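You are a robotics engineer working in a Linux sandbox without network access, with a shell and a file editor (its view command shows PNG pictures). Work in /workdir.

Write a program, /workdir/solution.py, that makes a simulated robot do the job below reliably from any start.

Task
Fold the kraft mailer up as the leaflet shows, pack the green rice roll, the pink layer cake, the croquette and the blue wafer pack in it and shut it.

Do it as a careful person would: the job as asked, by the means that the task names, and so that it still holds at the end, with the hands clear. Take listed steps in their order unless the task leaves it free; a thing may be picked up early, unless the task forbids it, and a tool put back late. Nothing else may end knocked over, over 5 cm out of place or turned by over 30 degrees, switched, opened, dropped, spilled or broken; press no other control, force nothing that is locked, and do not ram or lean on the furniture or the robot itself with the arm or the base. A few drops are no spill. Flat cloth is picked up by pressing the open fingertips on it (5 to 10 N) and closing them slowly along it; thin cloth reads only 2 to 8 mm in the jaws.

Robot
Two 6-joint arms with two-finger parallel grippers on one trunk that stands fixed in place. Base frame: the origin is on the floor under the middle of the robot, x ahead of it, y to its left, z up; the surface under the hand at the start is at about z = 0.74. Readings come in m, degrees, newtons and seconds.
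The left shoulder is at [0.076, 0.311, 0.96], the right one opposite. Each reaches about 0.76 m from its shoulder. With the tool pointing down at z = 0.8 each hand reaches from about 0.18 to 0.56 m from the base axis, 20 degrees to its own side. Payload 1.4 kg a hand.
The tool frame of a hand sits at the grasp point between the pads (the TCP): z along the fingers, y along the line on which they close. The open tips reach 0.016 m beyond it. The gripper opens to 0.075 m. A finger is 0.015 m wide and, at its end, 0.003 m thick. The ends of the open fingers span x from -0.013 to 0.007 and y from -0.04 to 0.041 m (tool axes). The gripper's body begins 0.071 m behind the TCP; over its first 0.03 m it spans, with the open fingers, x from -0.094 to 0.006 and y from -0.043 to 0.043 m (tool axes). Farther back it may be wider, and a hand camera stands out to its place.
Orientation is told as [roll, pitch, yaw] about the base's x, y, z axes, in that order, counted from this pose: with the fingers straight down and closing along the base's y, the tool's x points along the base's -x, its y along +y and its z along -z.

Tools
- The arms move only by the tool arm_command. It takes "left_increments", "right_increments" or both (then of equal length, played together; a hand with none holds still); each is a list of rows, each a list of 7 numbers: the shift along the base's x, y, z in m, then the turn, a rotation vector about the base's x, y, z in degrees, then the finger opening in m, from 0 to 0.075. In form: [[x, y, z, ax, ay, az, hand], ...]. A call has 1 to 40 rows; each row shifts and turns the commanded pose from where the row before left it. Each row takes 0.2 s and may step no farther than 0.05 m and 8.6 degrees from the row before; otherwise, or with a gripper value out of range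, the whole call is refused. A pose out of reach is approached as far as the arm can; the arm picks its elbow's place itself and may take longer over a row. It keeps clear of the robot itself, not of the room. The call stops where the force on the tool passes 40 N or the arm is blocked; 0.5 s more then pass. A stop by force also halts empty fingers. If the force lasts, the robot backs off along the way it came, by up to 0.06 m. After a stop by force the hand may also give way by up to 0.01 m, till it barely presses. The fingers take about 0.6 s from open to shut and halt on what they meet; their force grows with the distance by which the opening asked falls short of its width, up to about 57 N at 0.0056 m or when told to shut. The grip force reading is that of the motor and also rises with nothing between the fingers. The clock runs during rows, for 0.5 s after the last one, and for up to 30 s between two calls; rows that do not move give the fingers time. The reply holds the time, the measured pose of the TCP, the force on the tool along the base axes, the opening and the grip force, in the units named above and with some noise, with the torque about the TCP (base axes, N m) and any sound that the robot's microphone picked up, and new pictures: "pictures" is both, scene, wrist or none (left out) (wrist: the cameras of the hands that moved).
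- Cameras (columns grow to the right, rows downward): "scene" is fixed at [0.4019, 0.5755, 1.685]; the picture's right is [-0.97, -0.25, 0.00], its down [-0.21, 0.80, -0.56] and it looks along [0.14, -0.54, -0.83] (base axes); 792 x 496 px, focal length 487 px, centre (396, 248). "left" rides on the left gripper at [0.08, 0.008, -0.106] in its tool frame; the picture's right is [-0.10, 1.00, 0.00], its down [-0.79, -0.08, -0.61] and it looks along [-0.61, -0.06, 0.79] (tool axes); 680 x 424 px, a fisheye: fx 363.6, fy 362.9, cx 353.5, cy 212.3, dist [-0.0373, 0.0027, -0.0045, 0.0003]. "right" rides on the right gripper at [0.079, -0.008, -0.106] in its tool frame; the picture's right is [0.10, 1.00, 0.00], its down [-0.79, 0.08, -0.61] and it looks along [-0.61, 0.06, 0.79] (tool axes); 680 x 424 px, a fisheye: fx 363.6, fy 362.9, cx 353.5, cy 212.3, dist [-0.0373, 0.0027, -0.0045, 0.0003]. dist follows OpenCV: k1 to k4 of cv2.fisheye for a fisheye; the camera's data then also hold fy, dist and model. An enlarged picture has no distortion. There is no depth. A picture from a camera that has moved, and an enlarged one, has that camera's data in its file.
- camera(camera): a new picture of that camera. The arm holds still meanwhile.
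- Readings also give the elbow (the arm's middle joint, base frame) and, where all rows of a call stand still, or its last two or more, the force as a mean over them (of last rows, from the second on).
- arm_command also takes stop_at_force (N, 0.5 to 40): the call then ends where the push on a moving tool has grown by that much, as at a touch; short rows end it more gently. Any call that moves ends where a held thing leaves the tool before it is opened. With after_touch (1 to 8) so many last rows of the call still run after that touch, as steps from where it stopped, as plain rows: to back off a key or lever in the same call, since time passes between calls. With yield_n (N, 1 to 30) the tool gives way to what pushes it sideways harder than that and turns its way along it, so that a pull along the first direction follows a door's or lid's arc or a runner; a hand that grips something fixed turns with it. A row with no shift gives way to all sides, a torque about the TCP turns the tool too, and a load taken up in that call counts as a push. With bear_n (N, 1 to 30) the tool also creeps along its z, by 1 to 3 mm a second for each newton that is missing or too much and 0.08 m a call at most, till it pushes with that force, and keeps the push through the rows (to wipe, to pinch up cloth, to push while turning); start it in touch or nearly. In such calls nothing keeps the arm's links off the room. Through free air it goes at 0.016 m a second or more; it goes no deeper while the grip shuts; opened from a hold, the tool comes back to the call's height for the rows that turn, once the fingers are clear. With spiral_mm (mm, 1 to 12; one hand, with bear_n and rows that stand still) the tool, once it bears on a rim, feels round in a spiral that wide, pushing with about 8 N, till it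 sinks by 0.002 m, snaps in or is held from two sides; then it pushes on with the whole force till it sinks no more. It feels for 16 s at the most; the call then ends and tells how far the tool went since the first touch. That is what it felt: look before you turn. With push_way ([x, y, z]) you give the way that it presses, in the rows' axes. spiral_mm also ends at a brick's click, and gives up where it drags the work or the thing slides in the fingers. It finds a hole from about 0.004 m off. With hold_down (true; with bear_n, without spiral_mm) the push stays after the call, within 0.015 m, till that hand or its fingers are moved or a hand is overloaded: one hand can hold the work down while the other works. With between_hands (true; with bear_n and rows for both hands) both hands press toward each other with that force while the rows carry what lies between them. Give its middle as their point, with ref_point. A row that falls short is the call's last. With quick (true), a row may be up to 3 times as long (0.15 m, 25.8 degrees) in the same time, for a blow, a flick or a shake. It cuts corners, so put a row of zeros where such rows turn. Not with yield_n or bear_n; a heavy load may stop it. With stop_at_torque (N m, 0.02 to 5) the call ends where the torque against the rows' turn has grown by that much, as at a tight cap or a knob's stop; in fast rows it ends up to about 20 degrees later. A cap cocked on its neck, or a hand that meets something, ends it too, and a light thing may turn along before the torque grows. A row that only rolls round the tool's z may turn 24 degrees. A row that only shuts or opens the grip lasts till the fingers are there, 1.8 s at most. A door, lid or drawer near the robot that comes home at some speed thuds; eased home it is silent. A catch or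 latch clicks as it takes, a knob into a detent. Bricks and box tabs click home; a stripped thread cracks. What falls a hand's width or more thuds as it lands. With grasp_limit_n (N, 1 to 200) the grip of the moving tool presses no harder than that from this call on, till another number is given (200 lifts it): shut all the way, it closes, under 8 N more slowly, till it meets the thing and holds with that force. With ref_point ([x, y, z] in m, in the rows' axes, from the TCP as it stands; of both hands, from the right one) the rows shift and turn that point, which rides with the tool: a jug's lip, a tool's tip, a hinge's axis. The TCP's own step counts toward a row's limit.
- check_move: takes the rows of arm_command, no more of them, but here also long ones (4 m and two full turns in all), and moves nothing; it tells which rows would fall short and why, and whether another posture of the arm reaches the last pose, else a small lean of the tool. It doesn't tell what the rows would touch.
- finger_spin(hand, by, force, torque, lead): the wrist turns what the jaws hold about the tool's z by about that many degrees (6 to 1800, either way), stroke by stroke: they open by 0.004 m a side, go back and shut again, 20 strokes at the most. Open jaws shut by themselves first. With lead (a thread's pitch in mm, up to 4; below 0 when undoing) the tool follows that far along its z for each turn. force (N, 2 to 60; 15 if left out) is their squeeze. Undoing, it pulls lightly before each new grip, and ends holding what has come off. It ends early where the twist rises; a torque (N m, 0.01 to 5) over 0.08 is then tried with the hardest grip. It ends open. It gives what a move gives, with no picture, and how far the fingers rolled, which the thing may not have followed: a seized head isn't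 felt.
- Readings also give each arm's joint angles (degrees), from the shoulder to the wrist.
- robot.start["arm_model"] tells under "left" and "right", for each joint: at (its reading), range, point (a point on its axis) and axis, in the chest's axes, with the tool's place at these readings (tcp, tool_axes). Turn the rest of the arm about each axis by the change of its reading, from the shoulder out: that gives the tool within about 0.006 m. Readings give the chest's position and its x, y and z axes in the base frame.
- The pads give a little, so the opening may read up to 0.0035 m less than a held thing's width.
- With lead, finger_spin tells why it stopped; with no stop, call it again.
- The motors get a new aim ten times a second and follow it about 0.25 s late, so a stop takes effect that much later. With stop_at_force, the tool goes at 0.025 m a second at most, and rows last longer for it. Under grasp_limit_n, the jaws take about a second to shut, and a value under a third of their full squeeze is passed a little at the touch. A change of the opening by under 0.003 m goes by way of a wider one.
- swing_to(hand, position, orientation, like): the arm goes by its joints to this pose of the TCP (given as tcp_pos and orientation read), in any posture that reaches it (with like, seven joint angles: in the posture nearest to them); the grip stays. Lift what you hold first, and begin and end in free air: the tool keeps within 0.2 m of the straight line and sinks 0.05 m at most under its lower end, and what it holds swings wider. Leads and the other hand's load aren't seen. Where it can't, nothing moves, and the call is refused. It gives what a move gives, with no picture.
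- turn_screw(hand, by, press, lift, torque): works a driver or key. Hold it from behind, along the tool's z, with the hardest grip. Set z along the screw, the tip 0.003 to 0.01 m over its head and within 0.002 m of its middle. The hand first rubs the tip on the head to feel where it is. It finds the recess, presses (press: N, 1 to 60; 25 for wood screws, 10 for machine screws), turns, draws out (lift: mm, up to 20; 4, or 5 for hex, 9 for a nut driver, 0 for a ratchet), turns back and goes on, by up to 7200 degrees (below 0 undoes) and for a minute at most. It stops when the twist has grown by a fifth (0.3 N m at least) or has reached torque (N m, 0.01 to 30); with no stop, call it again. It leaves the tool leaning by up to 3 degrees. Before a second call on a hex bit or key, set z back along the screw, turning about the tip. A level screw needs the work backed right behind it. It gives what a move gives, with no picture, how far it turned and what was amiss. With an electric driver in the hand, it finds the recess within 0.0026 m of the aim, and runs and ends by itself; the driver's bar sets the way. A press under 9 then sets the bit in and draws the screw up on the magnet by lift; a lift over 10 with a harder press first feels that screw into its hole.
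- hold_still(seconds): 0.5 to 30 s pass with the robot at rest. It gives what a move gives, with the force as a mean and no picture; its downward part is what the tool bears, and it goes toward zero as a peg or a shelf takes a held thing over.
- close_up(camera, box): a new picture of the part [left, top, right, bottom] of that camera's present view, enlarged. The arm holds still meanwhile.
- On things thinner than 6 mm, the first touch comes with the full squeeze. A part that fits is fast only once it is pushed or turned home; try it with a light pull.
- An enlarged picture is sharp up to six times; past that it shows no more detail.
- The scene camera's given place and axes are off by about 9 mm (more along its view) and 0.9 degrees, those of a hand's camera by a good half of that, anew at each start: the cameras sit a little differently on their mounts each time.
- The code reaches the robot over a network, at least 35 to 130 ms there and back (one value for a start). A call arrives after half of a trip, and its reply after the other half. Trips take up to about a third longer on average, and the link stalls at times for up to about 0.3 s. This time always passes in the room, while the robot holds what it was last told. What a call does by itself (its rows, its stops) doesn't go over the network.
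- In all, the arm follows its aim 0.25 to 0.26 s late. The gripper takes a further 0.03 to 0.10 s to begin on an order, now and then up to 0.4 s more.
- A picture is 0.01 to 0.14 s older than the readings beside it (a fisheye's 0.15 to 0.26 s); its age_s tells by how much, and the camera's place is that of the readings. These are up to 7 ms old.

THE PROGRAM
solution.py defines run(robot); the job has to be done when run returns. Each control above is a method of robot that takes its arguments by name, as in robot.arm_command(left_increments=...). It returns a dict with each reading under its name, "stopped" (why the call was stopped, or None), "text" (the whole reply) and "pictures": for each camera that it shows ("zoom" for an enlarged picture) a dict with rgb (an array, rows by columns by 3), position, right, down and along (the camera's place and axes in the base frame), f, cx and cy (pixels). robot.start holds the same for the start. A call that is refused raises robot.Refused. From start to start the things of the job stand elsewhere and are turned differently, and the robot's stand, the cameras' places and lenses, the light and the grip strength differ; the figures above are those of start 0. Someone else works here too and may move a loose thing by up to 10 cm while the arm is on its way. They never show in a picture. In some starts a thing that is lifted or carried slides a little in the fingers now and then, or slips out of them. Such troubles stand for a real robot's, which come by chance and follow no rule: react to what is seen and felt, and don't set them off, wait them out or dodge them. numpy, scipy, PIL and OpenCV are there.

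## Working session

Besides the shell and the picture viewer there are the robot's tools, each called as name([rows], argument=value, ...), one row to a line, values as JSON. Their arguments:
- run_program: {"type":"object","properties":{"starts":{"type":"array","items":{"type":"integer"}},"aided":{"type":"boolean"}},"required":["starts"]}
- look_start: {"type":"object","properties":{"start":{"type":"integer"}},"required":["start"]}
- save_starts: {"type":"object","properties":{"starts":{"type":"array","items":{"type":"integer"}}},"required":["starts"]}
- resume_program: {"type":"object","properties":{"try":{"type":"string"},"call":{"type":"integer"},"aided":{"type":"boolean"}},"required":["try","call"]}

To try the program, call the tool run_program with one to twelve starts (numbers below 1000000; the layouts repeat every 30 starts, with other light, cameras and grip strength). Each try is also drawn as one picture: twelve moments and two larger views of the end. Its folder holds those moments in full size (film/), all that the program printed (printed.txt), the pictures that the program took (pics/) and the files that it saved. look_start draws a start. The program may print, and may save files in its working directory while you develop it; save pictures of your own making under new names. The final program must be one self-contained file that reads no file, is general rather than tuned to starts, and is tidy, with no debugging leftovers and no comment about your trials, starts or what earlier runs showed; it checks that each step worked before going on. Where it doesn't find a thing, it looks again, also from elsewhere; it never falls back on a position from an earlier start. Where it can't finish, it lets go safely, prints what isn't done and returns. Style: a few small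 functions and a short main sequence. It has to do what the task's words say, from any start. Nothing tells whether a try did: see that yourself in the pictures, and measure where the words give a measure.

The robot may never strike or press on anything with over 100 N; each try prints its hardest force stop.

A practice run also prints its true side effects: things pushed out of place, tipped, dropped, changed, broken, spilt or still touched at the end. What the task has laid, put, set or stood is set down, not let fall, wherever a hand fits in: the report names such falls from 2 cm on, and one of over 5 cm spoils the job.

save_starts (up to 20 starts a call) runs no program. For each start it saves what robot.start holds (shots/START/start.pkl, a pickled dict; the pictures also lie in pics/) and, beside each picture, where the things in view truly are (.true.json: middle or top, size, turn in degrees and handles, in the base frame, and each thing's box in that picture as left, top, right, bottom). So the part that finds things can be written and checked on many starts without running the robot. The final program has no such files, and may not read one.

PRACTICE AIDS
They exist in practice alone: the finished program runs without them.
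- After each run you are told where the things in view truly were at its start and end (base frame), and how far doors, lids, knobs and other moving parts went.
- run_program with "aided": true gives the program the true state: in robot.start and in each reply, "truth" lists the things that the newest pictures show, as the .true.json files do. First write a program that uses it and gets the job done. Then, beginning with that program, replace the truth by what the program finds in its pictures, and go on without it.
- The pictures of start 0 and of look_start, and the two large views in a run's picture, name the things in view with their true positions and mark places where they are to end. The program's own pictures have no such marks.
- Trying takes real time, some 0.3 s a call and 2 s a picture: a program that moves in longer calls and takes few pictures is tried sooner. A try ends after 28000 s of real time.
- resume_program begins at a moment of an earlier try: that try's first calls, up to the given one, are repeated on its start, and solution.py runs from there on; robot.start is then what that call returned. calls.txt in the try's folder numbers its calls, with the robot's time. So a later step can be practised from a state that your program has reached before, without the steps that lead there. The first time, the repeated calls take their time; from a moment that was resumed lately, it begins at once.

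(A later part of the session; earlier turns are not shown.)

run_program(starts=[30,51,52,53,55,57,59,35,47,34], aided=true)

```text
start 30: the program ran to its end; ended at 708 s after 482 calls; force stops 0; side effects: wafer on the floor; wafer was dropped, not set down; picture: runs/097_start30/film.png
truly, at the start (base frame, m): kraft mailer middle [0.464, -0.024, 0.741], turned 63.0 degrees; green rice roll middle [0.519, 0.379, 0.754], turned -67.0 degrees; kraft mailer inside top [0.461, -0.022, 0.742], turned 63.0 degrees; pink layer cake middle [0.595, 0.405, 0.754], turned -76.0 degrees; croquette middle [0.605, -0.408, 0.754], turned 52.0 degrees; blue wafer pack middle [0.539, -0.363, 0.753], turned 61.0 degrees; kraft mailer left inner wall middle [0.379, -0.193, 0.741], turned to 0.0 degrees (shut 90.0, open 0.0); kraft mailer left wall top middle [0.394, -0.163, 0.741], turned to 0.0 degrees (shut 90.0, open 0.0); kraft mailer left outer wall middle [0.409, -0.134, 0.741], turned to -0.0 degrees (shut 90.0, open 0.0); kraft mailer left back ear middle [0.335, -0.087, 0.741], turned to 0.0 degrees (shut 90.0, open 0.0); kraft mailer left front ear middle [0.491, -0.166, 0.741], turned to -0.0 degrees (shut 90.0, open 0.0); kraft mailer left lid wing middle [0.257, -0.039, 0.741], turned to 0.0 degrees (shut 90.0, open 0.0); kraft mailer back wall middle [0.385, 0.016, 0.741], turned to -0.0 degrees (shut 90.0, open 0.0); kraft mailer front wall middle [0.544, -0.064, 0.741], turned to 0.0 degrees (shut 90.0, open 0.0); kraft mailer lid middle [0.306, 0.056, 0.741], turned to -0.0 degrees (shut 90.0, open 0.0); snack tray middle [0.557, 0.392, 0.745], turned -71.0 degrees
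truly, at the end (base frame, m): kraft mailer middle [0.396, 0.18, 0.741], turned -141.0 degrees; green rice roll middle [0.457, 0.182, 0.752], turned -141.0 degrees; kraft mailer inside top [0.399, 0.177, 0.742], turned -141.0 degrees; pink layer cake middle [0.416, 0.211, 0.752], turned -141.0 degrees; croquette middle [0.397, 0.143, 0.752], turned 35.0 degrees; kraft mailer right lid wing middle [0.348, 0.07, 0.861], turned to 1.4 degrees (shut 90.0, open 0.0); kraft mailer tuck flap middle [0.429, 0.141, 0.944], turned to -0.0 degrees (shut 90.0, open 0.0); kraft mailer lid middle [0.431, 0.138, 0.86], turned to 1.5 degrees (shut 90.0, open 0.0); kraft mailer right wall top middle [0.327, 0.123, 0.803], turned to 87.8 degrees (shut 90.0, open 0.0); kraft mailer left wall top middle [0.466, 0.237, 0.803], turned to 88.0 degrees (shut 90.0, open 0.0); kraft mailer right outer wall middle [0.325, 0.121, 0.772], turned to 89.6 degrees (shut 90.0, open 0.0); kraft mailer right inner wall middle [0.329, 0.125, 0.773], turned to 92.1 degrees (shut 90.0, open 0.0); kraft mailer front wall middle [0.359, 0.226, 0.772], turned to 88.0 degrees (shut 90.0, open 0.0); kraft mailer left lid wing middle [0.514, 0.205, 0.861], turned to -0.6 degrees (shut 90.0, open 0.0); kraft mailer back wall middle [0.433, 0.135, 0.772], turned to 91.0 degrees (shut 90.0, open 0.0); kraft mailer left outer wall middle [0.468, 0.238, 0.772], turned to 89.6 degrees (shut 90.0, open 0.0)
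truly, parts that move: kraft mailer left inner wall turns from 90 (shut) to 0 (open) degrees: 0 at the start, 0 to 103.9 on the way, 91.6 at the end; kraft mailer left wall top turns from 90 (shut) to 0 (open) degrees: 0 at the start, -0.1 to 90.9 on the way, 88 at the end; kraft mailer left outer wall turns from 90 (shut) to 0 (open) degrees: -0 at the start, -0.1 to 89.9 on the way, 89.6 at the end; kraft mailer left back ear turns from 90 (shut) to 0 (open) degrees: 0 at the start, -7.4 to 172 on the way, 89.5 at the end; kraft mailer left front ear turns from 90 (shut) to 0 (open) degrees: -0 at the start, -78.7 to 170.2 on the way, 89.6 at the end; kraft mailer left lid wing turns from 90 (shut) to 0 (open) degrees: 0 at the start, -0.6 to 0.7 on the way, -0.6 at the end; kraft mailer back wall turns from 90 (shut) to 0 (open) degrees: -0 at the start, -0 to 141.6 on the way, 91 at the end; kraft mailer front wall turns from 90 (shut) to 0 (open) degrees: 0 at the start, 0 to 164.4 on the way, 88 at the end
FAILED pack the blue wafer pack was not found

start 51: the program ran to its end; ended at 710 s after 489 calls; force stops 0; side effects: none; picture: runs/097_start51/film.png
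truly, at the start (base frame, m): kraft mailer middle [0.446, 0.03, 0.741], turned -120.0 degrees; green rice roll middle [0.52, 0.483, 0.754], turned 141.0 degrees; kraft mailer inside top [0.45, 0.028, 0.742], turned -120.0 degrees; pink layer cake middle [0.466, 0.424, 0.754], turned 132.0 degrees; croquette middle [0.7, -0.339, 0.754], turned 124.0 degrees; blue wafer pack middle [0.636, -0.387, 0.753], turned 133.0 degrees; snack tray middle [0.493, 0.453, 0.745], turned 137.0 degrees; kraft mailer right inner wall middle [0.352, -0.134, 0.741], turned to 0.0 degrees (shut 90.0, open 0.0); kraft mailer right wall top middle [0.368, -0.105, 0.741], turned to 0.0 degrees (shut 90.0, open 0.0); guava juice bottle middle [0.5, 0.89, 0.794], turned -115.0 degrees; kraft mailer left front ear middle [0.428, 0.174, 0.741], turned to -0.0 degrees (shut 90.0, open 0.0); kraft mailer right back ear middle [0.464, -0.113, 0.741], turned to 0.0 degrees (shut 90.0, open 0.0); kraft mailer right outer wall middle [0.385, -0.076, 0.741], turned to -0.0 degrees (shut 90.0, open 0.0)
truly, at the end (base frame, m): kraft mailer right wall top middle [0.398, -0.06, 0.803], turned to 87.7 degrees (shut 90.0, open 0.0); kraft mailer left wall top middle [0.428, 0.117, 0.803], turned to 86.4 degrees (shut 90.0, open 0.0); kraft mailer left front ear middle [0.393, 0.123, 0.773], turned to 89.6 degrees (shut 90.0, open 0.0); kraft mailer right outer wall middle [0.397, -0.062, 0.772], turned to 89.6 degrees (shut 90.0, open 0.0); kraft mailer right front ear middle [0.363, -0.054, 0.773], turned to 89.7 degrees (shut 90.0, open 0.0); kraft mailer right inner wall middle [0.398, -0.057, 0.773], turned to 91.6 degrees (shut 90.0, open 0.0); kraft mailer left outer wall middle [0.428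, 0.119, 0.772], turned to 89.6 degrees (shut 90.0, open 0.0); kraft mailer left inner wall middle [0.427, 0.114, 0.773], turned to 92.9 degrees (shut 90.0, open 0.0); kraft mailer lid middle [0.412, 0.029, 0.801], turned to 90.9 degrees (shut 90.0, open 0.0); kraft mailer front wall middle [0.352, 0.039, 0.771], turned to 84.1 degrees (shut 90.0, open 0.0); kraft mailer tuck flap middle [0.357, 0.038, 0.771], turned to 88.6 degrees (shut 90.0, open 0.0); snack tray middle [0.494, 0.455, 0.745], turned 137.0 degrees; snack tray middle [0.689, -0.363, 0.745], turned 126.0 degrees
truly, parts that move: kraft mailer right inner wall turns from 90 (shut) to 0 (open) degrees: 0 at the start, 0 to 106.5 on the way, 91.6 at the end; kraft mailer right wall top turns from 90 (shut) to 0 (open) degrees: 0 at the start, -0.1 to 92.3 on the way, 87.7 at the end; kraft mailer left front ear turns from 90 (shut) to 0 (open) degrees: -0 at the start, -80.2 to 170.4 on the way, 89.6 at the end; kraft mailer right back ear turns from 90 (shut) to 0 (open) degrees: 0 at the start, -7.7 to 172 on the way, 89.5 at the end; kraft mailer right outer wall turns from 90 (shut) to 0 (open) degrees: -0 at the start, -0.5 to 90.3 on the way, 89.6 at the end; kraft mailer left wall top turns from 90 (shut) to 0 (open) degrees: 0 at the start, -0.1 to 88.1 on the way, 86.4 at the end; kraft mailer left inner wall turns from 90 (shut) to 0 (open) degrees: 0 at the start, -0.1 to 107 on the way, 92.9 at the end; kraft mailer left outer wall turns from 90 (shut) to 0 (open) degrees: -0 at the start, -0.5 to 90.3 on the way, 89.6 at the end
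DONE

start 52: the program ran to its end; ended at 714 s after 504 calls; force stops 0; side effects: none; picture: runs/097_start52/film.png
truly, at the start (base frame, m): kraft mailer middle [0.468, 0.099, 0.741], turned -78.0 degrees; green rice roll middle [0.594, 0.393, 0.754], turned -104.0 degrees; kraft mailer inside top [0.472, 0.1, 0.742], turned -78.0 degrees; pink layer cake middle [0.67, 0.368, 0.754], turned -113.0 degrees; croquette middle [0.533, -0.3, 0.754], turned 156.0 degrees; blue wafer pack middle [0.504, -0.375, 0.753], turned 165.0 degrees; kraft mailer right front ear middle [0.405, -0.031, 0.741], turned to -0.0 degrees (shut 90.0, open 0.0); kraft mailer left front ear middle [0.359, 0.195, 0.741], turned to -0.0 degrees (shut 90.0, open 0.0); kraft mailer right wall top middle [0.499, -0.054, 0.741], turned to 0.0 degrees (shut 90.0, open 0.0); kraft mailer right inner wall middle [0.506, -0.086, 0.741], turned to 0.0 degrees (shut 90.0, open 0.0); kraft mailer front wall middle [0.381, 0.082, 0.741], turned to 0.0 degrees (shut 90.0, open 0.0); kraft mailer right outer wall middle [0.493, -0.021, 0.741], turned to -0.0 degrees (shut 90.0, open 0.0); kraft mailer left outer wall middle [0.444, 0.22, 0.741], turned to -0.0 degrees (shut 90.0, open 0.0); kraft mailer left wall top middle [0.437, 0.253, 0.741], turned to 0.0 degrees (shut 90.0, open 0.0); kraft mailer left inner wall middle [0.43, 0.285, 0.741], turned to 0.0 degrees (shut 90.0, open 0.0); kraft mailer right back ear middle [0.577, 0.004, 0.741], turned to 0.0 degrees (shut 90.0, open 0.0)
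truly, at the end (base frame, m): kraft mailer middle [0.44, -0.033, 0.741], turned -93.0 degrees; pink layer cake middle [0.423, 0.007, 0.752], turned 96.0 degrees; blue wafer pack middle [0.423, -0.054, 0.751], turned -87.0 degrees; kraft mailer right wall top middle [0.436, -0.123, 0.803], turned to 88.0 degrees (shut 90.0, open 0.0); kraft mailer right lid wing middle [0.439, -0.111, 0.814], turned to 103.2 degrees (shut 90.0, open 0.0); kraft mailer right front ear middle [0.4, -0.121, 0.773], turned to 89.5 degrees (shut 90.0, open 0.0); kraft mailer tuck flap middle [0.379, -0.03, 0.862], turned to 30.8 degrees (shut 90.0, open 0.0); kraft mailer right outer wall middle [0.436, -0.125, 0.772], turned to 89.5 degrees (shut 90.0, open 0.0); kraft mailer left lid wing middle [0.446, 0.051, 0.813], turned to 88.3 degrees (shut 90.0, open 0.0); kraft mailer left wall top middle [0.444, 0.057, 0.803], turned to 88.7 degrees (shut 90.0, open 0.0); kraft mailer lid middle [0.456, -0.034, 0.832], turned to 64.3 degrees (shut 90.0, open 0.0); kraft mailer left front ear middle [0.409, 0.058, 0.773], turned to 89.5 degrees (shut 90.0, open 0.0); kraft mailer left outer wall middle [0.444, 0.059, 0.772], turned to 89.5 degrees (shut 90.0, open 0.0); snack tray middle [0.519, -0.337, 0.745], turned 158.0 degrees; kraft mailer front wall middle [0.379, -0.03, 0.771], turned to 84.1 degrees (shut 90.0, open 0.0); snack tray middle [0.634, 0.379, 0.745], turned -108.0 degrees
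truly, parts that move: kraft mailer right front ear turns from 90 (shut) to 0 (open) degrees: -0 at the start, -80.3 to 168.5 on the way, 89.5 at the end; kraft mailer left front ear turns from 90 (shut) to 0 (open) degrees: -0 at the start, -77.2 to 168.9 on the way, 89.5 at the end; kraft mailer right wall top turns from 90 (shut) to 0 (open) degrees: 0 at the start, 0 to 95.1 on the way, 88 at the end; kraft mailer right inner wall turns from 90 (shut) to 0 (open) degrees: 0 at the start, 0 to 107.2 on the way, 91.3 at the end; kraft mailer front wall turns from 90 (shut) to 0 (open) degrees: 0 at the start, 0 to 164.4 on the way, 84.1 at the end; kraft mailer right outer wall turns from 90 (shut) to 0 (open) degrees: -0 at the start, -0 to 90.1 on the way, 89.5 at the end; kraft mailer left outer wall turns from 90 (shut) to 0 (open) degrees: -0 at the start, -0.1 to 90.4 on the way, 89.5 at the end; kraft mailer left wall top turns from 90 (shut) to 0 (open) degrees: 0 at the start, -0.1 to 90.6 on the way, 88.7 at the end
DONE

start 53: the program ran to its end; ended at 841 s after 587 calls; force stops 0; side effects: none; picture: runs/097_start53/film.png
truly, at the start (base frame, m): kraft mailer middle [0.456, -0.045, 0.741], turned -70.0 degrees; green rice roll middle [0.478, 0.355, 0.754], turned 150.0 degrees; kraft mailer inside top [0.459, -0.044, 0.742], turned -70.0 degrees; pink layer cake middle [0.434, 0.289, 0.754], turned 141.0 degrees; croquette middle [0.673, -0.494, 0.754], turned -72.0 degrees; blue wafer pack middle [0.748, -0.465, 0.753], turned -63.0 degrees; kraft mailer left front ear middle [0.335, 0.034, 0.741], turned to -0.0 degrees (shut 90.0, open 0.0); kraft mailer left wall top middle [0.403, 0.102, 0.741], turned to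 0.0 degrees (shut 90.0, open 0.0); kraft mailer left inner wall middle [0.392, 0.133, 0.741], turned to 0.0 degrees (shut 90.0, open 0.0); kraft mailer left outer wall middle [0.414, 0.071, 0.741], turned to -0.0 degrees (shut 90.0, open 0.0); kraft mailer front wall middle [0.372, -0.075, 0.741], turned to 0.0 degrees (shut 90.0, open 0.0); kraft mailer left back ear middle [0.499, 0.093, 0.741], turned to 0.0 degrees (shut 90.0, open 0.0); kraft mailer back wall middle [0.54, -0.015, 0.741], turned to -0.0 degrees (shut 90.0, open 0.0); kraft mailer right front ear middle [0.412, -0.183, 0.741], turned to -0.0 degrees (shut 90.0, open 0.0); snack tray middle [0.456, 0.322, 0.745], turned 146.0 degrees; kraft mailer right outer wall middle [0.497, -0.161, 0.741], turned to -0.0 degrees (shut 90.0, open 0.0)
truly, at the end (base frame, m): kraft mailer right wall top middle [0.415, -0.138, 0.803], turned to 87.9 degrees (shut 90.0, open 0.0); kraft mailer left wall top middle [0.398, 0.041, 0.803], turned to 88.6 degrees (shut 90.0, open 0.0); kraft mailer right outer wall middle [0.415, -0.14, 0.772], turned to 89.6 degrees (shut 90.0, open 0.0); kraft mailer right inner wall middle [0.415, -0.135, 0.773], turned to 91.4 degrees (shut 90.0, open 0.0); kraft mailer left outer wall middle [0.398, 0.043, 0.772], turned to 89.6 degrees (shut 90.0, open 0.0); kraft mailer left inner wall middle [0.399, 0.038, 0.773], turned to 90.7 degrees (shut 90.0, open 0.0); snack tray middle [0.456, 0.322, 0.745], turned 146.0 degrees; kraft mailer lid middle [0.407, -0.049, 0.801], turned to 90.3 degrees (shut 90.0, open 0.0); kraft mailer front wall middle [0.347, -0.054, 0.772], turned to 86.6 degrees (shut 90.0, open 0.0); kraft mailer tuck flap middle [0.351, -0.054, 0.772], turned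 to 89.2 degrees (shut 90.0, open 0.0)
truly, parts that move: kraft mailer left front ear turns from 90 (shut) to 0 (open) degrees: -0 at the start, -80.2 to 168.4 on the way, 89.5 at the end; kraft mailer left wall top turns from 90 (shut) to 0 (open) degrees: 0 at the start, -0.1 to 90.3 on the way, 88.6 at the end; kraft mailer left inner wall turns from 90 (shut) to 0 (open) degrees: 0 at the start, -0.1 to 108.2 on the way, 90.7 at the end; kraft mailer left outer wall turns from 90 (shut) to 0 (open) degrees: -0 at the start, -0.1 to 90.3 on the way, 89.6 at the end; kraft mailer front wall turns from 90 (shut) to 0 (open) degrees: 0 at the start, 0 to 164.3 on the way, 86.6 at the end; kraft mailer left back ear turns from 90 (shut) to 0 (open) degrees: 0 at the start, -8.4 to 172 on the way, 89.6 at the end; kraft mailer back wall turns from 90 (shut) to 0 (open) degrees: -0 at the start, -1 to 142.1 on the way, 91.2 at the end; kraft mailer right front ear turns from 90 (shut) to 0 (open) degrees: -0 at the start, -75.9 to 168.5 on the way, 89.5 at the end
FAILED shut_lid the lid did not stay shut

start 55: the program ran to its end; ended at 714 s after 475 calls; force stops 0; side effects: none; picture: runs/097_start55/film.png
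truly, at the start (base frame, m): kraft mailer middle [0.343, -0.188, 0.741], turned 104.0 degrees; green rice roll middle [0.517, 0.177, 0.754], turned 75.0 degrees; kraft mailer inside top [0.34, -0.189, 0.742], turned 104.0 degrees; pink layer cake middle [0.442, 0.203, 0.754], turned 66.0 degrees; croquette middle [0.345, -0.514, 0.754], turned -125.0 degrees; blue wafer pack middle [0.413, -0.557, 0.753], turned -116.0 degrees; kraft mailer left inner wall middle [0.389, -0.371, 0.741], turned to 0.0 degrees (shut 90.0, open 0.0); kraft mailer left wall top middle [0.381, -0.339, 0.741], turned to -0.0 degrees (shut 90.0, open 0.0); kraft mailer left back ear middle [0.286, -0.32, 0.741], turned to 0.0 degrees (shut 90.0, open 0.0); kraft mailer left outer wall middle [0.373, -0.307, 0.741], turned to -0.0 degrees (shut 90.0, open 0.0); snack tray middle [0.379, -0.535, 0.745], turned -122.0 degrees; kraft mailer left lid wing middle [0.196, -0.334, 0.741], turned to 0.0 degrees (shut 90.0, open 0.0); kraft mailer left front ear middle [0.456, -0.278, 0.741], turned to -0.0 degrees (shut 90.0, open 0.0); snack tray middle [0.48, 0.19, 0.745], turned 71.0 degrees; kraft mailer back wall middle [0.257, -0.209, 0.741], turned to -0.0 degrees (shut 90.0, open 0.0); kraft mailer lid middle [0.172, -0.23, 0.741], turned to -0.0 degrees (shut 90.0, open 0.0)
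truly, at the end (base frame, m): kraft mailer right wall top middle [0.434, -0.173, 0.803], turned to 88.0 degrees (shut 90.0, open 0.0); kraft mailer left wall top middle [0.444, 0.006, 0.803], turned to 89.6 degrees (shut 90.0, open 0.0); snack tray middle [0.48, 0.19, 0.745], turned 71.0 degrees; kraft mailer left front ear middle [0.409, 0.008, 0.773], turned to 89.5 degrees (shut 90.0, open 0.0); kraft mailer right front ear middle [0.4, -0.171, 0.773], turned to 89.5 degrees (shut 90.0, open 0.0); kraft mailer right outer wall middle [0.434, -0.176, 0.772], turned to 89.6 degrees (shut 90.0, open 0.0); kraft mailer left outer wall middle [0.444, 0.008, 0.772], turned to 89.6 degrees (shut 90.0, open 0.0); kraft mailer right inner wall middle [0.435, -0.17, 0.773], turned to 91.3 degrees (shut 90.0, open 0.0); kraft mailer left inner wall middle [0.444, 0.003, 0.773], turned to 89.8 degrees (shut 90.0, open 0.0); kraft mailer lid middle [0.44, -0.084, 0.801], turned to 91.5 degrees (shut 90.0, open 0.0); snack tray middle [0.379, -0.535, 0.745], turned -122.0 degrees; kraft mailer front wall middle [0.379, -0.08, 0.772], turned to 85.1 degrees (shut 90.0, open 0.0); kraft mailer tuck flap middle [0.383, -0.081, 0.771], turned to 88.0 degrees (shut 90.0, open 0.0)
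truly, parts that move: kraft mailer left inner wall turns from 90 (shut) to 0 (open) degrees: 0 at the start, 0 to 106 on the way, 89.8 at the end; kraft mailer left wall top turns from 90 (shut) to 0 (open) degrees: -0 at the start, -0 to 97.3 on the way, 89.6 at the end; kraft mailer left back ear turns from 90 (shut) to 0 (open) degrees: 0 at the start, -10.4 to 171.5 on the way, 89.5 at the end; kraft mailer left outer wall turns from 90 (shut) to 0 (open) degrees: -0 at the start, -0 to 90 on the way, 89.6 at the end; kraft mailer left lid wing turns from 90 (shut) to 0 (open) degrees: 0 at the start, 0 to 112.3 on the way, 89.1 at the end; kraft mailer left front ear turns from 90 (shut) to 0 (open) degrees: -0 at the start, -80 to 169 on the way, 89.5 at the end; kraft mailer back wall turns from 90 (shut) to 0 (open) degrees: -0 at the start, -0 to 143.1 on the way, 90.6 at the end; kraft mailer lid turns from 90 (shut) to 0 (open) degrees: -0 at the start, -3.9 to 91.5 on the way, 91.5 at the end
DONE

start 57: the program ran to its end; ended at 462 s after 275 calls; force stops 1, the hardest at 40 N; side effects: none; picture: runs/097_start57/film.png
truly, at the start (base frame, m): kraft mailer middle [0.353, -0.127, 0.741], turned -105.0 degrees; green rice roll middle [0.494, 0.23, 0.754], turned 62.0 degrees; kraft mailer inside top [0.357, -0.128, 0.742], turned -105.0 degrees; pink layer cake middle [0.426, 0.273, 0.754], turned 53.0 degrees; croquette middle [0.434, -0.468, 0.754], turned -102.0 degrees; blue wafer pack middle [0.513, -0.481, 0.753], turned -93.0 degrees; snack tray middle [0.46, 0.251, 0.745], turned 58.0 degrees; guava juice bottle middle [0.35, 0.74, 0.794], turned -115.0 degrees; kraft mailer right inner wall middle [0.303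, -0.309, 0.741], turned to 0.0 degrees (shut 90.0, open 0.0); kraft mailer right wall top middle [0.312, -0.278, 0.741], turned to 0.0 degrees (shut 90.0, open 0.0); snack tray middle [0.473, -0.474, 0.745], turned -99.0 degrees; kraft mailer right outer wall middle [0.321, -0.246, 0.741], turned to -0.0 degrees (shut 90.0, open 0.0); kraft mailer right front ear middle [0.238, -0.215, 0.741], turned to -0.0 degrees (shut 90.0, open 0.0); mango juice bottle middle [0.35, 0.82, 0.794], turned -90.0 degrees; melon juice bottle middle [0.44, 0.82, 0.794], turned -140.0 degrees; kraft mailer right back ear middle [0.407, -0.261, 0.741], turned to 0.0 degrees (shut 90.0, open 0.0)
truly, at the end (base frame, m): kraft mailer middle [0.372, -0.217, 0.741], turned -48.0 degrees; green rice roll middle [0.497, 0.221, 0.754], turned 62.0 degrees; kraft mailer inside top [0.375, -0.214, 0.742], turned -48.0 degrees; pink layer cake middle [0.429, 0.263, 0.754], turned 53.0 degrees; croquette middle [0.434, -0.514, 0.754], turned -89.0 degrees; blue wafer pack middle [0.514, -0.509, 0.753], turned -80.0 degrees; kraft mailer left lid wing middle [0.345, -0.104, 0.862], turned to 39.9 degrees (shut 90.0, open 0.0); kraft mailer tuck flap middle [0.431, -0.163, 0.943], turned to 1.3 degrees (shut 90.0, open 0.0); kraft mailer lid middle [0.424, -0.169, 0.859], turned to 0.2 degrees (shut 90.0, open 0.0); kraft mailer left wall top middle [0.311, -0.151, 0.803], turned to 81.3 degrees (shut 90.0, open 0.0); kraft mailer left back ear middle [0.338, -0.127, 0.773], turned to 89.7 degrees (shut 90.0, open 0.0); snack tray middle [0.474, -0.513, 0.745], turned -86.0 degrees; kraft mailer left outer wall middle [0.31, -0.149, 0.772], turned to 89.6 degrees (shut 90.0, open 0.0); kraft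 mailer left inner wall middle [0.313, -0.153, 0.773], turned to 97.9 degrees (shut 90.0, open 0.0); kraft mailer right front ear middle [0.408, -0.303, 0.77], turned to 93.3 degrees (shut 90.0, open 0.0); kraft mailer back wall middle [0.417, -0.176, 0.772], turned to 83.6 degrees (shut 90.0, open 0.0)
truly, parts that move: kraft mailer right inner wall turns from 90 (shut) to 0 (open) degrees: 0 at the start, 0 to 0.5 on the way, 0.4 at the end; kraft mailer right wall top turns from 90 (shut) to 0 (open) degrees: 0 at the start, -0.1 to 1.4 on the way, 0.4 at the end; kraft mailer right outer wall turns from 90 (shut) to 0 (open) degrees: -0 at the start, -0 to 9.8 on the way, 0.6 at the end; kraft mailer right front ear turns from 90 (shut) to 0 (open) degrees: -0 at the start, -80.1 to 168.6 on the way, 93.3 at the end; kraft mailer right back ear turns from 90 (shut) to 0 (open) degrees: 0 at the start, -8.1 to 172 on the way, 90.6 at the end; kraft mailer right lid wing turns from 90 (shut) to 0 (open) degrees: 0 at the start, 0 to 0.8 on the way, 0.4 at the end; kraft mailer back wall turns from 90 (shut) to 0 (open) degrees: -0 at the start, -0 to 142 on the way, 83.6 at the end; kraft mailer lid turns from 90 (shut) to 0 (open) degrees: -0 at the start, -6.8 to 6 on the way, 0.2 at the end
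FAILED first_side a hand could not get to where it is needed

start 59: the program ran to its end; ended at 767 s after 536 calls; force stops 0; side effects: none; picture: runs/097_start59/film.png
truly, at the start (base frame, m): kraft mailer middle [0.375, -0.038, 0.741], turned -103.0 degrees; green rice roll middle [0.408, 0.37, 0.754], turned 106.0 degrees; kraft mailer inside top [0.379, -0.039, 0.742], turned -103.0 degrees; pink layer cake middle [0.33, 0.353, 0.754], turned 97.0 degrees; croquette middle [0.596, -0.406, 0.754], turned -125.0 degrees; blue wafer pack middle [0.664, -0.449, 0.753], turned -116.0 degrees; kraft mailer right wall top middle [0.34, -0.191, 0.741], turned to 0.0 degrees (shut 90.0, open 0.0); kraft mailer right outer wall middle [0.348, -0.158, 0.741], turned to -0.0 degrees (shut 90.0, open 0.0); kraft mailer left front ear middle [0.315, 0.093, 0.741], turned to -0.0 degrees (shut 90.0, open 0.0); kraft mailer right inner wall middle [0.333, -0.223, 0.741], turned to 0.0 degrees (shut 90.0, open 0.0); kraft mailer right back ear middle [0.435, -0.17, 0.741], turned to 0.0 degrees (shut 90.0, open 0.0); kraft mailer right front ear middle [0.264, -0.131, 0.741], turned to -0.0 degrees (shut 90.0, open 0.0); kraft mailer left wall top middle [0.41, 0.114, 0.741], turned to 0.0 degrees (shut 90.0, open 0.0); kraft mailer left outer wall middle [0.402, 0.082, 0.741], turned to -0.0 degrees (shut 90.0, open 0.0); kraft mailer left inner wall middle [0.417, 0.146, 0.741], turned to 0.0 degrees (shut 90.0, open 0.0); kraft mailer front wall middle [0.289, -0.019, 0.741], turned to 0.0 degrees (shut 90.0, open 0.0)
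truly, at the end (base frame, m): kraft mailer middle [0.426, 0.014, 0.741], turned -93.0 degrees; blue wafer pack middle [0.409, 0.012, 0.751], turned -93.0 degrees; kraft mailer right wall top middle [0.422, -0.076, 0.803], turned to 87.6 degrees (shut 90.0, open 0.0); kraft mailer left lid wing middle [0.425, 0.098, 0.808], turned to 88.4 degrees (shut 90.0, open 0.0); kraft mailer left wall top middle [0.431, 0.103, 0.803], turned to 86.7 degrees (shut 90.0, open 0.0); kraft mailer right lid wing middle [0.417, -0.064, 0.808], turned to 103.1 degrees (shut 90.0, open 0.0); snack tray middle [0.369, 0.361, 0.745], turned 102.0 degrees; kraft mailer right outer wall middle [0.422, -0.078, 0.772], turned to 89.6 degrees (shut 90.0, open 0.0); kraft mailer left outer wall middle [0.431, 0.106, 0.772], turned to 89.6 degrees (shut 90.0, open 0.0); kraft mailer tuck flap middle [0.354, 0.017, 0.847], turned to 39.3 degrees (shut 90.0, open 0.0); kraft mailer lid middle [0.432, 0.013, 0.828], turned to 62.4 degrees (shut 90.0, open 0.0); kraft mailer front wall middle [0.367, 0.017, 0.772], turned to 87.2 degrees (shut 90.0, open 0.0); snack tray middle [0.645, -0.432, 0.745], turned -122.0 degrees
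truly, parts that move: kraft mailer right wall top turns from 90 (shut) to 0 (open) degrees: 0 at the start, -0.2 to 88.1 on the way, 87.6 at the end; kraft mailer right outer wall turns from 90 (shut) to 0 (open) degrees: -0 at the start, -0.1 to 89.8 on the way, 89.6 at the end; kraft mailer left front ear turns from 90 (shut) to 0 (open) degrees: -0 at the start, -80.9 to 168.4 on the way, 89.7 at the end; kraft mailer right inner wall turns from 90 (shut) to 0 (open) degrees: 0 at the start, -0.1 to 107.8 on the way, 91.9 at the end; kraft mailer right back ear turns from 90 (shut) to 0 (open) degrees: 0 at the start, -10.9 to 172 on the way, 89.5 at the end; kraft mailer right front ear turns from 90 (shut) to 0 (open) degrees: -0 at the start, -80.9 to 168.8 on the way, 89.5 at the end; kraft mailer left wall top turns from 90 (shut) to 0 (open) degrees: 0 at the start, -0.1 to 87.8 on the way, 86.7 at the end; kraft mailer left outer wall turns from 90 (shut) to 0 (open) degrees: -0 at the start, -0 to 90.3 on the way, 89.6 at the end
FAILED shut_lid the right hand cannot reach where it is needed

start 35: the program ran to its end; ended at 673 s after 467 calls; force stops 0; side effects: layer cake was dropped, not set down; pink layer cake was let fall 8 cm into its place; picture: runs/097_start35/film.png
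truly, at the start (base frame, m): kraft mailer middle [0.485, -0.148, 0.741], turned 88.0 degrees; green rice roll middle [0.448, 0.245, 0.754], turned -73.0 degrees; kraft mailer inside top [0.481, -0.148, 0.742], turned 88.0 degrees; pink layer cake middle [0.526, 0.262, 0.754], turned -82.0 degrees; croquette middle [0.335, -0.493, 0.754], turned -105.0 degrees; blue wafer pack middle [0.413, -0.51, 0.753], turned -96.0 degrees; snack tray middle [0.374, -0.501, 0.745], turned -102.0 degrees; snack tray middle [0.487, 0.253, 0.745], turned -77.0 degrees; kraft mailer left lid wing middle [0.303, -0.25, 0.741], turned to 0.0 degrees (shut 90.0, open 0.0); kraft mailer left back ear middle [0.394, -0.261, 0.741], turned to 0.0 degrees (shut 90.0, open 0.0); kraft mailer left inner wall middle [0.479, -0.337, 0.741], turned to 0.0 degrees (shut 90.0, open 0.0); kraft mailer left wall top middle [0.48, -0.304, 0.741], turned to 0.0 degrees (shut 90.0, open 0.0); kraft mailer left outer wall middle [0.481, -0.271, 0.741], turned to -0.0 degrees (shut 90.0, open 0.0)
truly, at the end (base frame, m): kraft mailer middle [0.469, -0.216, 0.741], turned -77.0 degrees; green rice roll middle [0.491, -0.163, 0.752], turned -76.0 degrees; pink layer cake middle [0.411, -0.07, 0.75], turned -77.0 degrees; croquette middle [0.481, -0.229, 0.752], turned 108.0 degrees; blue wafer pack middle [0.493, -0.408, 0.749], turned 104.0 degrees; kraft mailer left lid wing middle [0.501, -0.099, 0.861], turned to 0.0 degrees (shut 90.0, open 0.0); snack tray middle [0.374, -0.501, 0.745], turned -102.0 degrees; kraft mailer left wall top middle [0.449, -0.128, 0.803], turned to 87.8 degrees (shut 90.0, open 0.0); kraft mailer right wall top middle [0.489, -0.303, 0.803], turned to 87.6 degrees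 (shut 90.0, open 0.0); kraft mailer right lid wing middle [0.548, -0.307, 0.861], turned to 0.1 degrees (shut 90.0, open 0.0); kraft mailer left outer wall middle [0.449, -0.126, 0.772], turned to 89.6 degrees (shut 90.0, open 0.0); kraft mailer right front ear middle [0.456, -0.31, 0.771], turned to 89.5 degrees (shut 90.0, open 0.0); kraft mailer left inner wall middle [0.45, -0.131, 0.773], turned to 91.9 degrees (shut 90.0, open 0.0); kraft mailer right outer wall middle [0.489, -0.306, 0.772], turned to 89.6 degrees (shut 90.0, open 0.0); kraft mailer right inner wall middle [0.488, -0.301, 0.773], turned to 92.2 degrees (shut 90.0, open 0.0); kraft mailer tuck flap middle [0.525, -0.203, 0.945], turned to 0.1 degrees (shut 90.0, open 0.0)
truly, parts that move: kraft mailer left lid wing turns from 90 (shut) to 0 (open) degrees: 0 at the start, -1.5 to 4.4 on the way, 0 at the end; kraft mailer left back ear turns from 90 (shut) to 0 (open) degrees: 0 at the start, -9.7 to 172 on the way, 89.5 at the end; kraft mailer left inner wall turns from 90 (shut) to 0 (open) degrees: 0 at the start, 0 to 106.9 on the way, 91.9 at the end; kraft mailer left wall top turns from 90 (shut) to 0 (open) degrees: 0 at the start, 0 to 90.7 on the way, 87.8 at the end; kraft mailer left outer wall turns from 90 (shut) to 0 (open) degrees: -0 at the start, -0 to 90.3 on the way, 89.6 at the end; kraft mailer back wall turns from 90 (shut) to 0 (open) degrees: -0 at the start, -0 to 142.8 on the way, 91 at the end; kraft mailer lid turns from 90 (shut) to 0 (open) degrees: -0 at the start, -4.5 to 5.4 on the way, -1.5 at the end; kraft mailer left front ear turns from 90 (shut) to 0 (open) degrees: -0 at the start, -79.2 to 169.5 on the way, 89.5 at the end
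FAILED pack the left hand cannot reach where it is needed

start 47: the program ran to its end; ended at 576 s after 383 calls; force stops 0; side effects: rice roll was dropped, not set down; layer cake was dropped, not set down; green rice roll was let fall 8 cm into its place; pink layer cake was let fall 8 cm into its place; picture: runs/097_start47/film.png
truly, at the start (base frame, m): kraft mailer middle [0.462, -0.105, 0.741], turned -123.0 degrees; green rice roll middle [0.652, 0.244, 0.754], turned 35.0 degrees; kraft mailer inside top [0.465, -0.107, 0.742], turned -123.0 degrees; pink layer cake middle [0.611, 0.312, 0.754], turned 26.0 degrees; croquette middle [0.503, -0.493, 0.754], turned 1.0 degrees; blue wafer pack middle [0.498, -0.413, 0.753], turned 10.0 degrees; kraft mailer right inner wall middle [0.357, -0.262, 0.741], turned to 0.0 degrees (shut 90.0, open 0.0); kraft mailer right wall top middle [0.375, -0.235, 0.741], turned to 0.0 degrees (shut 90.0, open 0.0); kraft mailer right front ear middle [0.325, -0.153, 0.741], turned to -0.0 degrees (shut 90.0, open 0.0); kraft mailer right outer wall middle [0.394, -0.207, 0.741], turned to -0.0 degrees (shut 90.0, open 0.0); kraft mailer right back ear middle [0.471, -0.249, 0.741], turned to 0.0 degrees (shut 90.0, open 0.0); kraft mailer front wall middle [0.388, -0.056, 0.741], turned to 0.0 degrees (shut 90.0, open 0.0); kraft mailer back wall middle [0.536, -0.154, 0.741], turned to -0.0 degrees (shut 90.0, open 0.0); kraft mailer right lid wing middle [0.551, -0.292, 0.741], turned to 0.0 degrees (shut 90.0, open 0.0); snack tray middle [0.5, -0.453, 0.745], turned 4.0 degrees; kraft mailer lid middle [0.609, -0.202, 0.741], turned to 0.0 degrees (shut 90.0, open 0.0)
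truly, at the end (base frame, m): kraft mailer middle [0.406, -0.271, 0.741], turned -83.0 degrees; green rice roll middle [0.405, -0.058, 0.754], turned -98.0 degrees; kraft mailer inside top [0.41, -0.27, 0.742], turned -83.0 degrees; pink layer cake middle [0.374, -0.107, 0.75], turned -49.0 degrees; croquette middle [0.504, -0.496, 0.754], turned 2.0 degrees; blue wafer pack middle [0.498, -0.416, 0.753], turned 11.0 degrees; kraft mailer left lid wing middle [0.435, -0.16, 0.859], turned to 14.1 degrees (shut 90.0, open 0.0); kraft mailer right lid wing middle [0.466, -0.371, 0.86], turned to 0.5 degrees (shut 90.0, open 0.0); kraft mailer left wall top middle [0.395, -0.182, 0.803], turned to 88.1 degrees (shut 90.0, open 0.0); kraft mailer tuck flap middle [0.436, -0.267, 0.942], turned to 0.4 degrees (shut 90.0, open 0.0); kraft mailer right wall top middle [0.417, -0.36, 0.803], turned to 87.0 degrees (shut 90.0, open 0.0); kraft mailer left outer wall middle [0.395, -0.18, 0.772], turned to 89.6 degrees (shut 90.0, open 0.0); kraft mailer left inner wall middle [0.395, -0.184, 0.773], turned to 92.2 degrees (shut 90.0, open 0.0); kraft mailer left back ear middle [0.428, -0.178, 0.771], turned to 89.5 degrees (shut 90.0, open 0.0); kraft mailer right front ear middle [0.384, -0.364, 0.771], turned to 89.5 degrees (shut 90.0, open 0.0); kraft mailer right outer wall middle [0.417, -0.362, 0.772], turned to 89.6 degrees (shut 90.0, open 0.0)
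truly, parts that move: kraft mailer right inner wall turns from 90 (shut) to 0 (open) degrees: 0 at the start, -0.1 to 106 on the way, 93 at the end; kraft mailer right wall top turns from 90 (shut) to 0 (open) degrees: 0 at the start, -0.2 to 87.7 on the way, 87 at the end; kraft mailer right front ear turns from 90 (shut) to 0 (open) degrees: -0 at the start, -79.9 to 168.1 on the way, 89.5 at the end; kraft mailer right outer wall turns from 90 (shut) to 0 (open) degrees: -0 at the start, -0.3 to 90 on the way, 89.6 at the end; kraft mailer right back ear turns from 90 (shut) to 0 (open) degrees: 0 at the start, -8.8 to 172 on the way, 89.5 at the end; kraft mailer front wall turns from 90 (shut) to 0 (open) degrees: 0 at the start, 0 to 164.7 on the way, 88.3 at the end; kraft mailer back wall turns from 90 (shut) to 0 (open) degrees: -0 at the start, -0 to 142.3 on the way, 88.1 at the end; kraft mailer right lid wing turns from 90 (shut) to 0 (open) degrees: 0 at the start, 0 to 1 on the way, 0.5 at the end
FAILED pack the left hand cannot reach where it is needed

start 34: the program ran to its end; ended at 686 s after 479 calls; force stops 0; side effects: none; picture: runs/097_start34/film.png
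truly, at the start (base frame, m): kraft mailer middle [0.509, -0.027, 0.741], turned 101.0 degrees; green rice roll middle [0.351, 0.265, 0.754], turned -37.0 degrees; kraft mailer inside top [0.505, -0.028, 0.742], turned 101.0 degrees; pink layer cake middle [0.403, 0.326, 0.754], turned -46.0 degrees; croquette middle [0.375, -0.527, 0.754], turned -72.0 degrees; blue wafer pack middle [0.45, -0.499, 0.753], turned -63.0 degrees; kraft mailer left lid wing middle [0.355, -0.166, 0.741], turned to 0.0 degrees (shut 90.0, open 0.0); kraft mailer tuck flap middle [0.253, -0.078, 0.741], turned to -0.0 degrees (shut 90.0, open 0.0); snack tray middle [0.377, 0.296, 0.745], turned -41.0 degrees; kraft mailer lid middle [0.336, -0.061, 0.741], turned to 0.0 degrees (shut 90.0, open 0.0); kraft mailer left back ear middle [0.446, -0.157, 0.741], turned to 0.0 degrees (shut 90.0, open 0.0); guava juice bottle middle [0.4, 0.74, 0.794], turned -115.0 degrees; kraft mailer back wall middle [0.422, -0.044, 0.741], turned to -0.0 degrees (shut 90.0, open 0.0); kraft mailer right lid wing middle [0.313, 0.043, 0.741], turned to 0.0 degrees (shut 90.0, open 0.0); kraft mailer left outer wall middle [0.533, -0.148, 0.741], turned to -0.0 degrees (shut 90.0, open 0.0); kraft mailer left wall top middle [0.54, -0.18, 0.741], turned to 0.0 degrees (shut 90.0, open 0.0)
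truly, at the end (base frame, m): snack tray middle [0.377, 0.296, 0.745], turned -41.0 degrees; kraft mailer right wall top middle [0.41, -0.082, 0.803], turned to 87.5 degrees (shut 90.0, open 0.0); kraft mailer left wall top middle [0.416, 0.097, 0.803], turned to 87.9 degrees (shut 90.0, open 0.0); kraft mailer right front ear middle [0.375, -0.081, 0.773], turned to 89.6 degrees (shut 90.0, open 0.0); kraft mailer right outer wall middle [0.41, -0.084, 0.772], turned to 89.6 degrees (shut 90.0, open 0.0); kraft mailer left front ear middle [0.38, 0.098, 0.773], turned to 89.6 degrees (shut 90.0, open 0.0); kraft mailer right inner wall middle [0.41, -0.079, 0.773], turned to 91.8 degrees (shut 90.0, open 0.0); kraft mailer left outer wall middle [0.416, 0.1, 0.772], turned to 89.6 degrees (shut 90.0, open 0.0); kraft mailer left inner wall middle [0.416, 0.095, 0.773], turned to 91.5 degrees (shut 90.0, open 0.0); kraft mailer lid middle [0.413, 0.008, 0.801], turned to 90.8 degrees (shut 90.0, open 0.0); kraft mailer front wall middle [0.352, 0.01, 0.771], turned to 84.1 degrees (shut 90.0, open 0.0); kraft mailer tuck flap middle [0.356, 0.009, 0.771], turned to 88.7 degrees (shut 90.0, open 0.0); snack tray middle [0.412, -0.513, 0.745], turned -69.0 degrees
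truly, parts that move: kraft mailer left lid wing turns from 90 (shut) to 0 (open) degrees: 0 at the start, 0 to 105.9 on the way, 89.1 at the end; kraft mailer tuck flap turns from 90 (shut) to 0 (open) degrees: -0 at the start, -0.8 to 113 on the way, 88.7 at the end; kraft mailer lid turns from 90 (shut) to 0 (open) degrees: 0 at the start, -4.4 to 90.9 on the way, 90.8 at the end; kraft mailer left back ear turns from 90 (shut) to 0 (open) degrees: 0 at the start, -7.9 to 172 on the way, 89.8 at the end; kraft mailer back wall turns from 90 (shut) to 0 (open) degrees: -0 at the start, -0.9 to 141.9 on the way, 91.2 at the end; kraft mailer right lid wing turns from 90 (shut) to 0 (open) degrees: 0 at the start, -1.2 to 172.1 on the way, 103.2 at the end; kraft mailer left outer wall turns from 90 (shut) to 0 (open) degrees: -0 at the start, -0.4 to 90.3 on the way, 89.6 at the end; kraft mailer left wall top turns from 90 (shut) to 0 (open) degrees: 0 at the start, 0 to 91 on the way, 87.9 at the end
DONE
```

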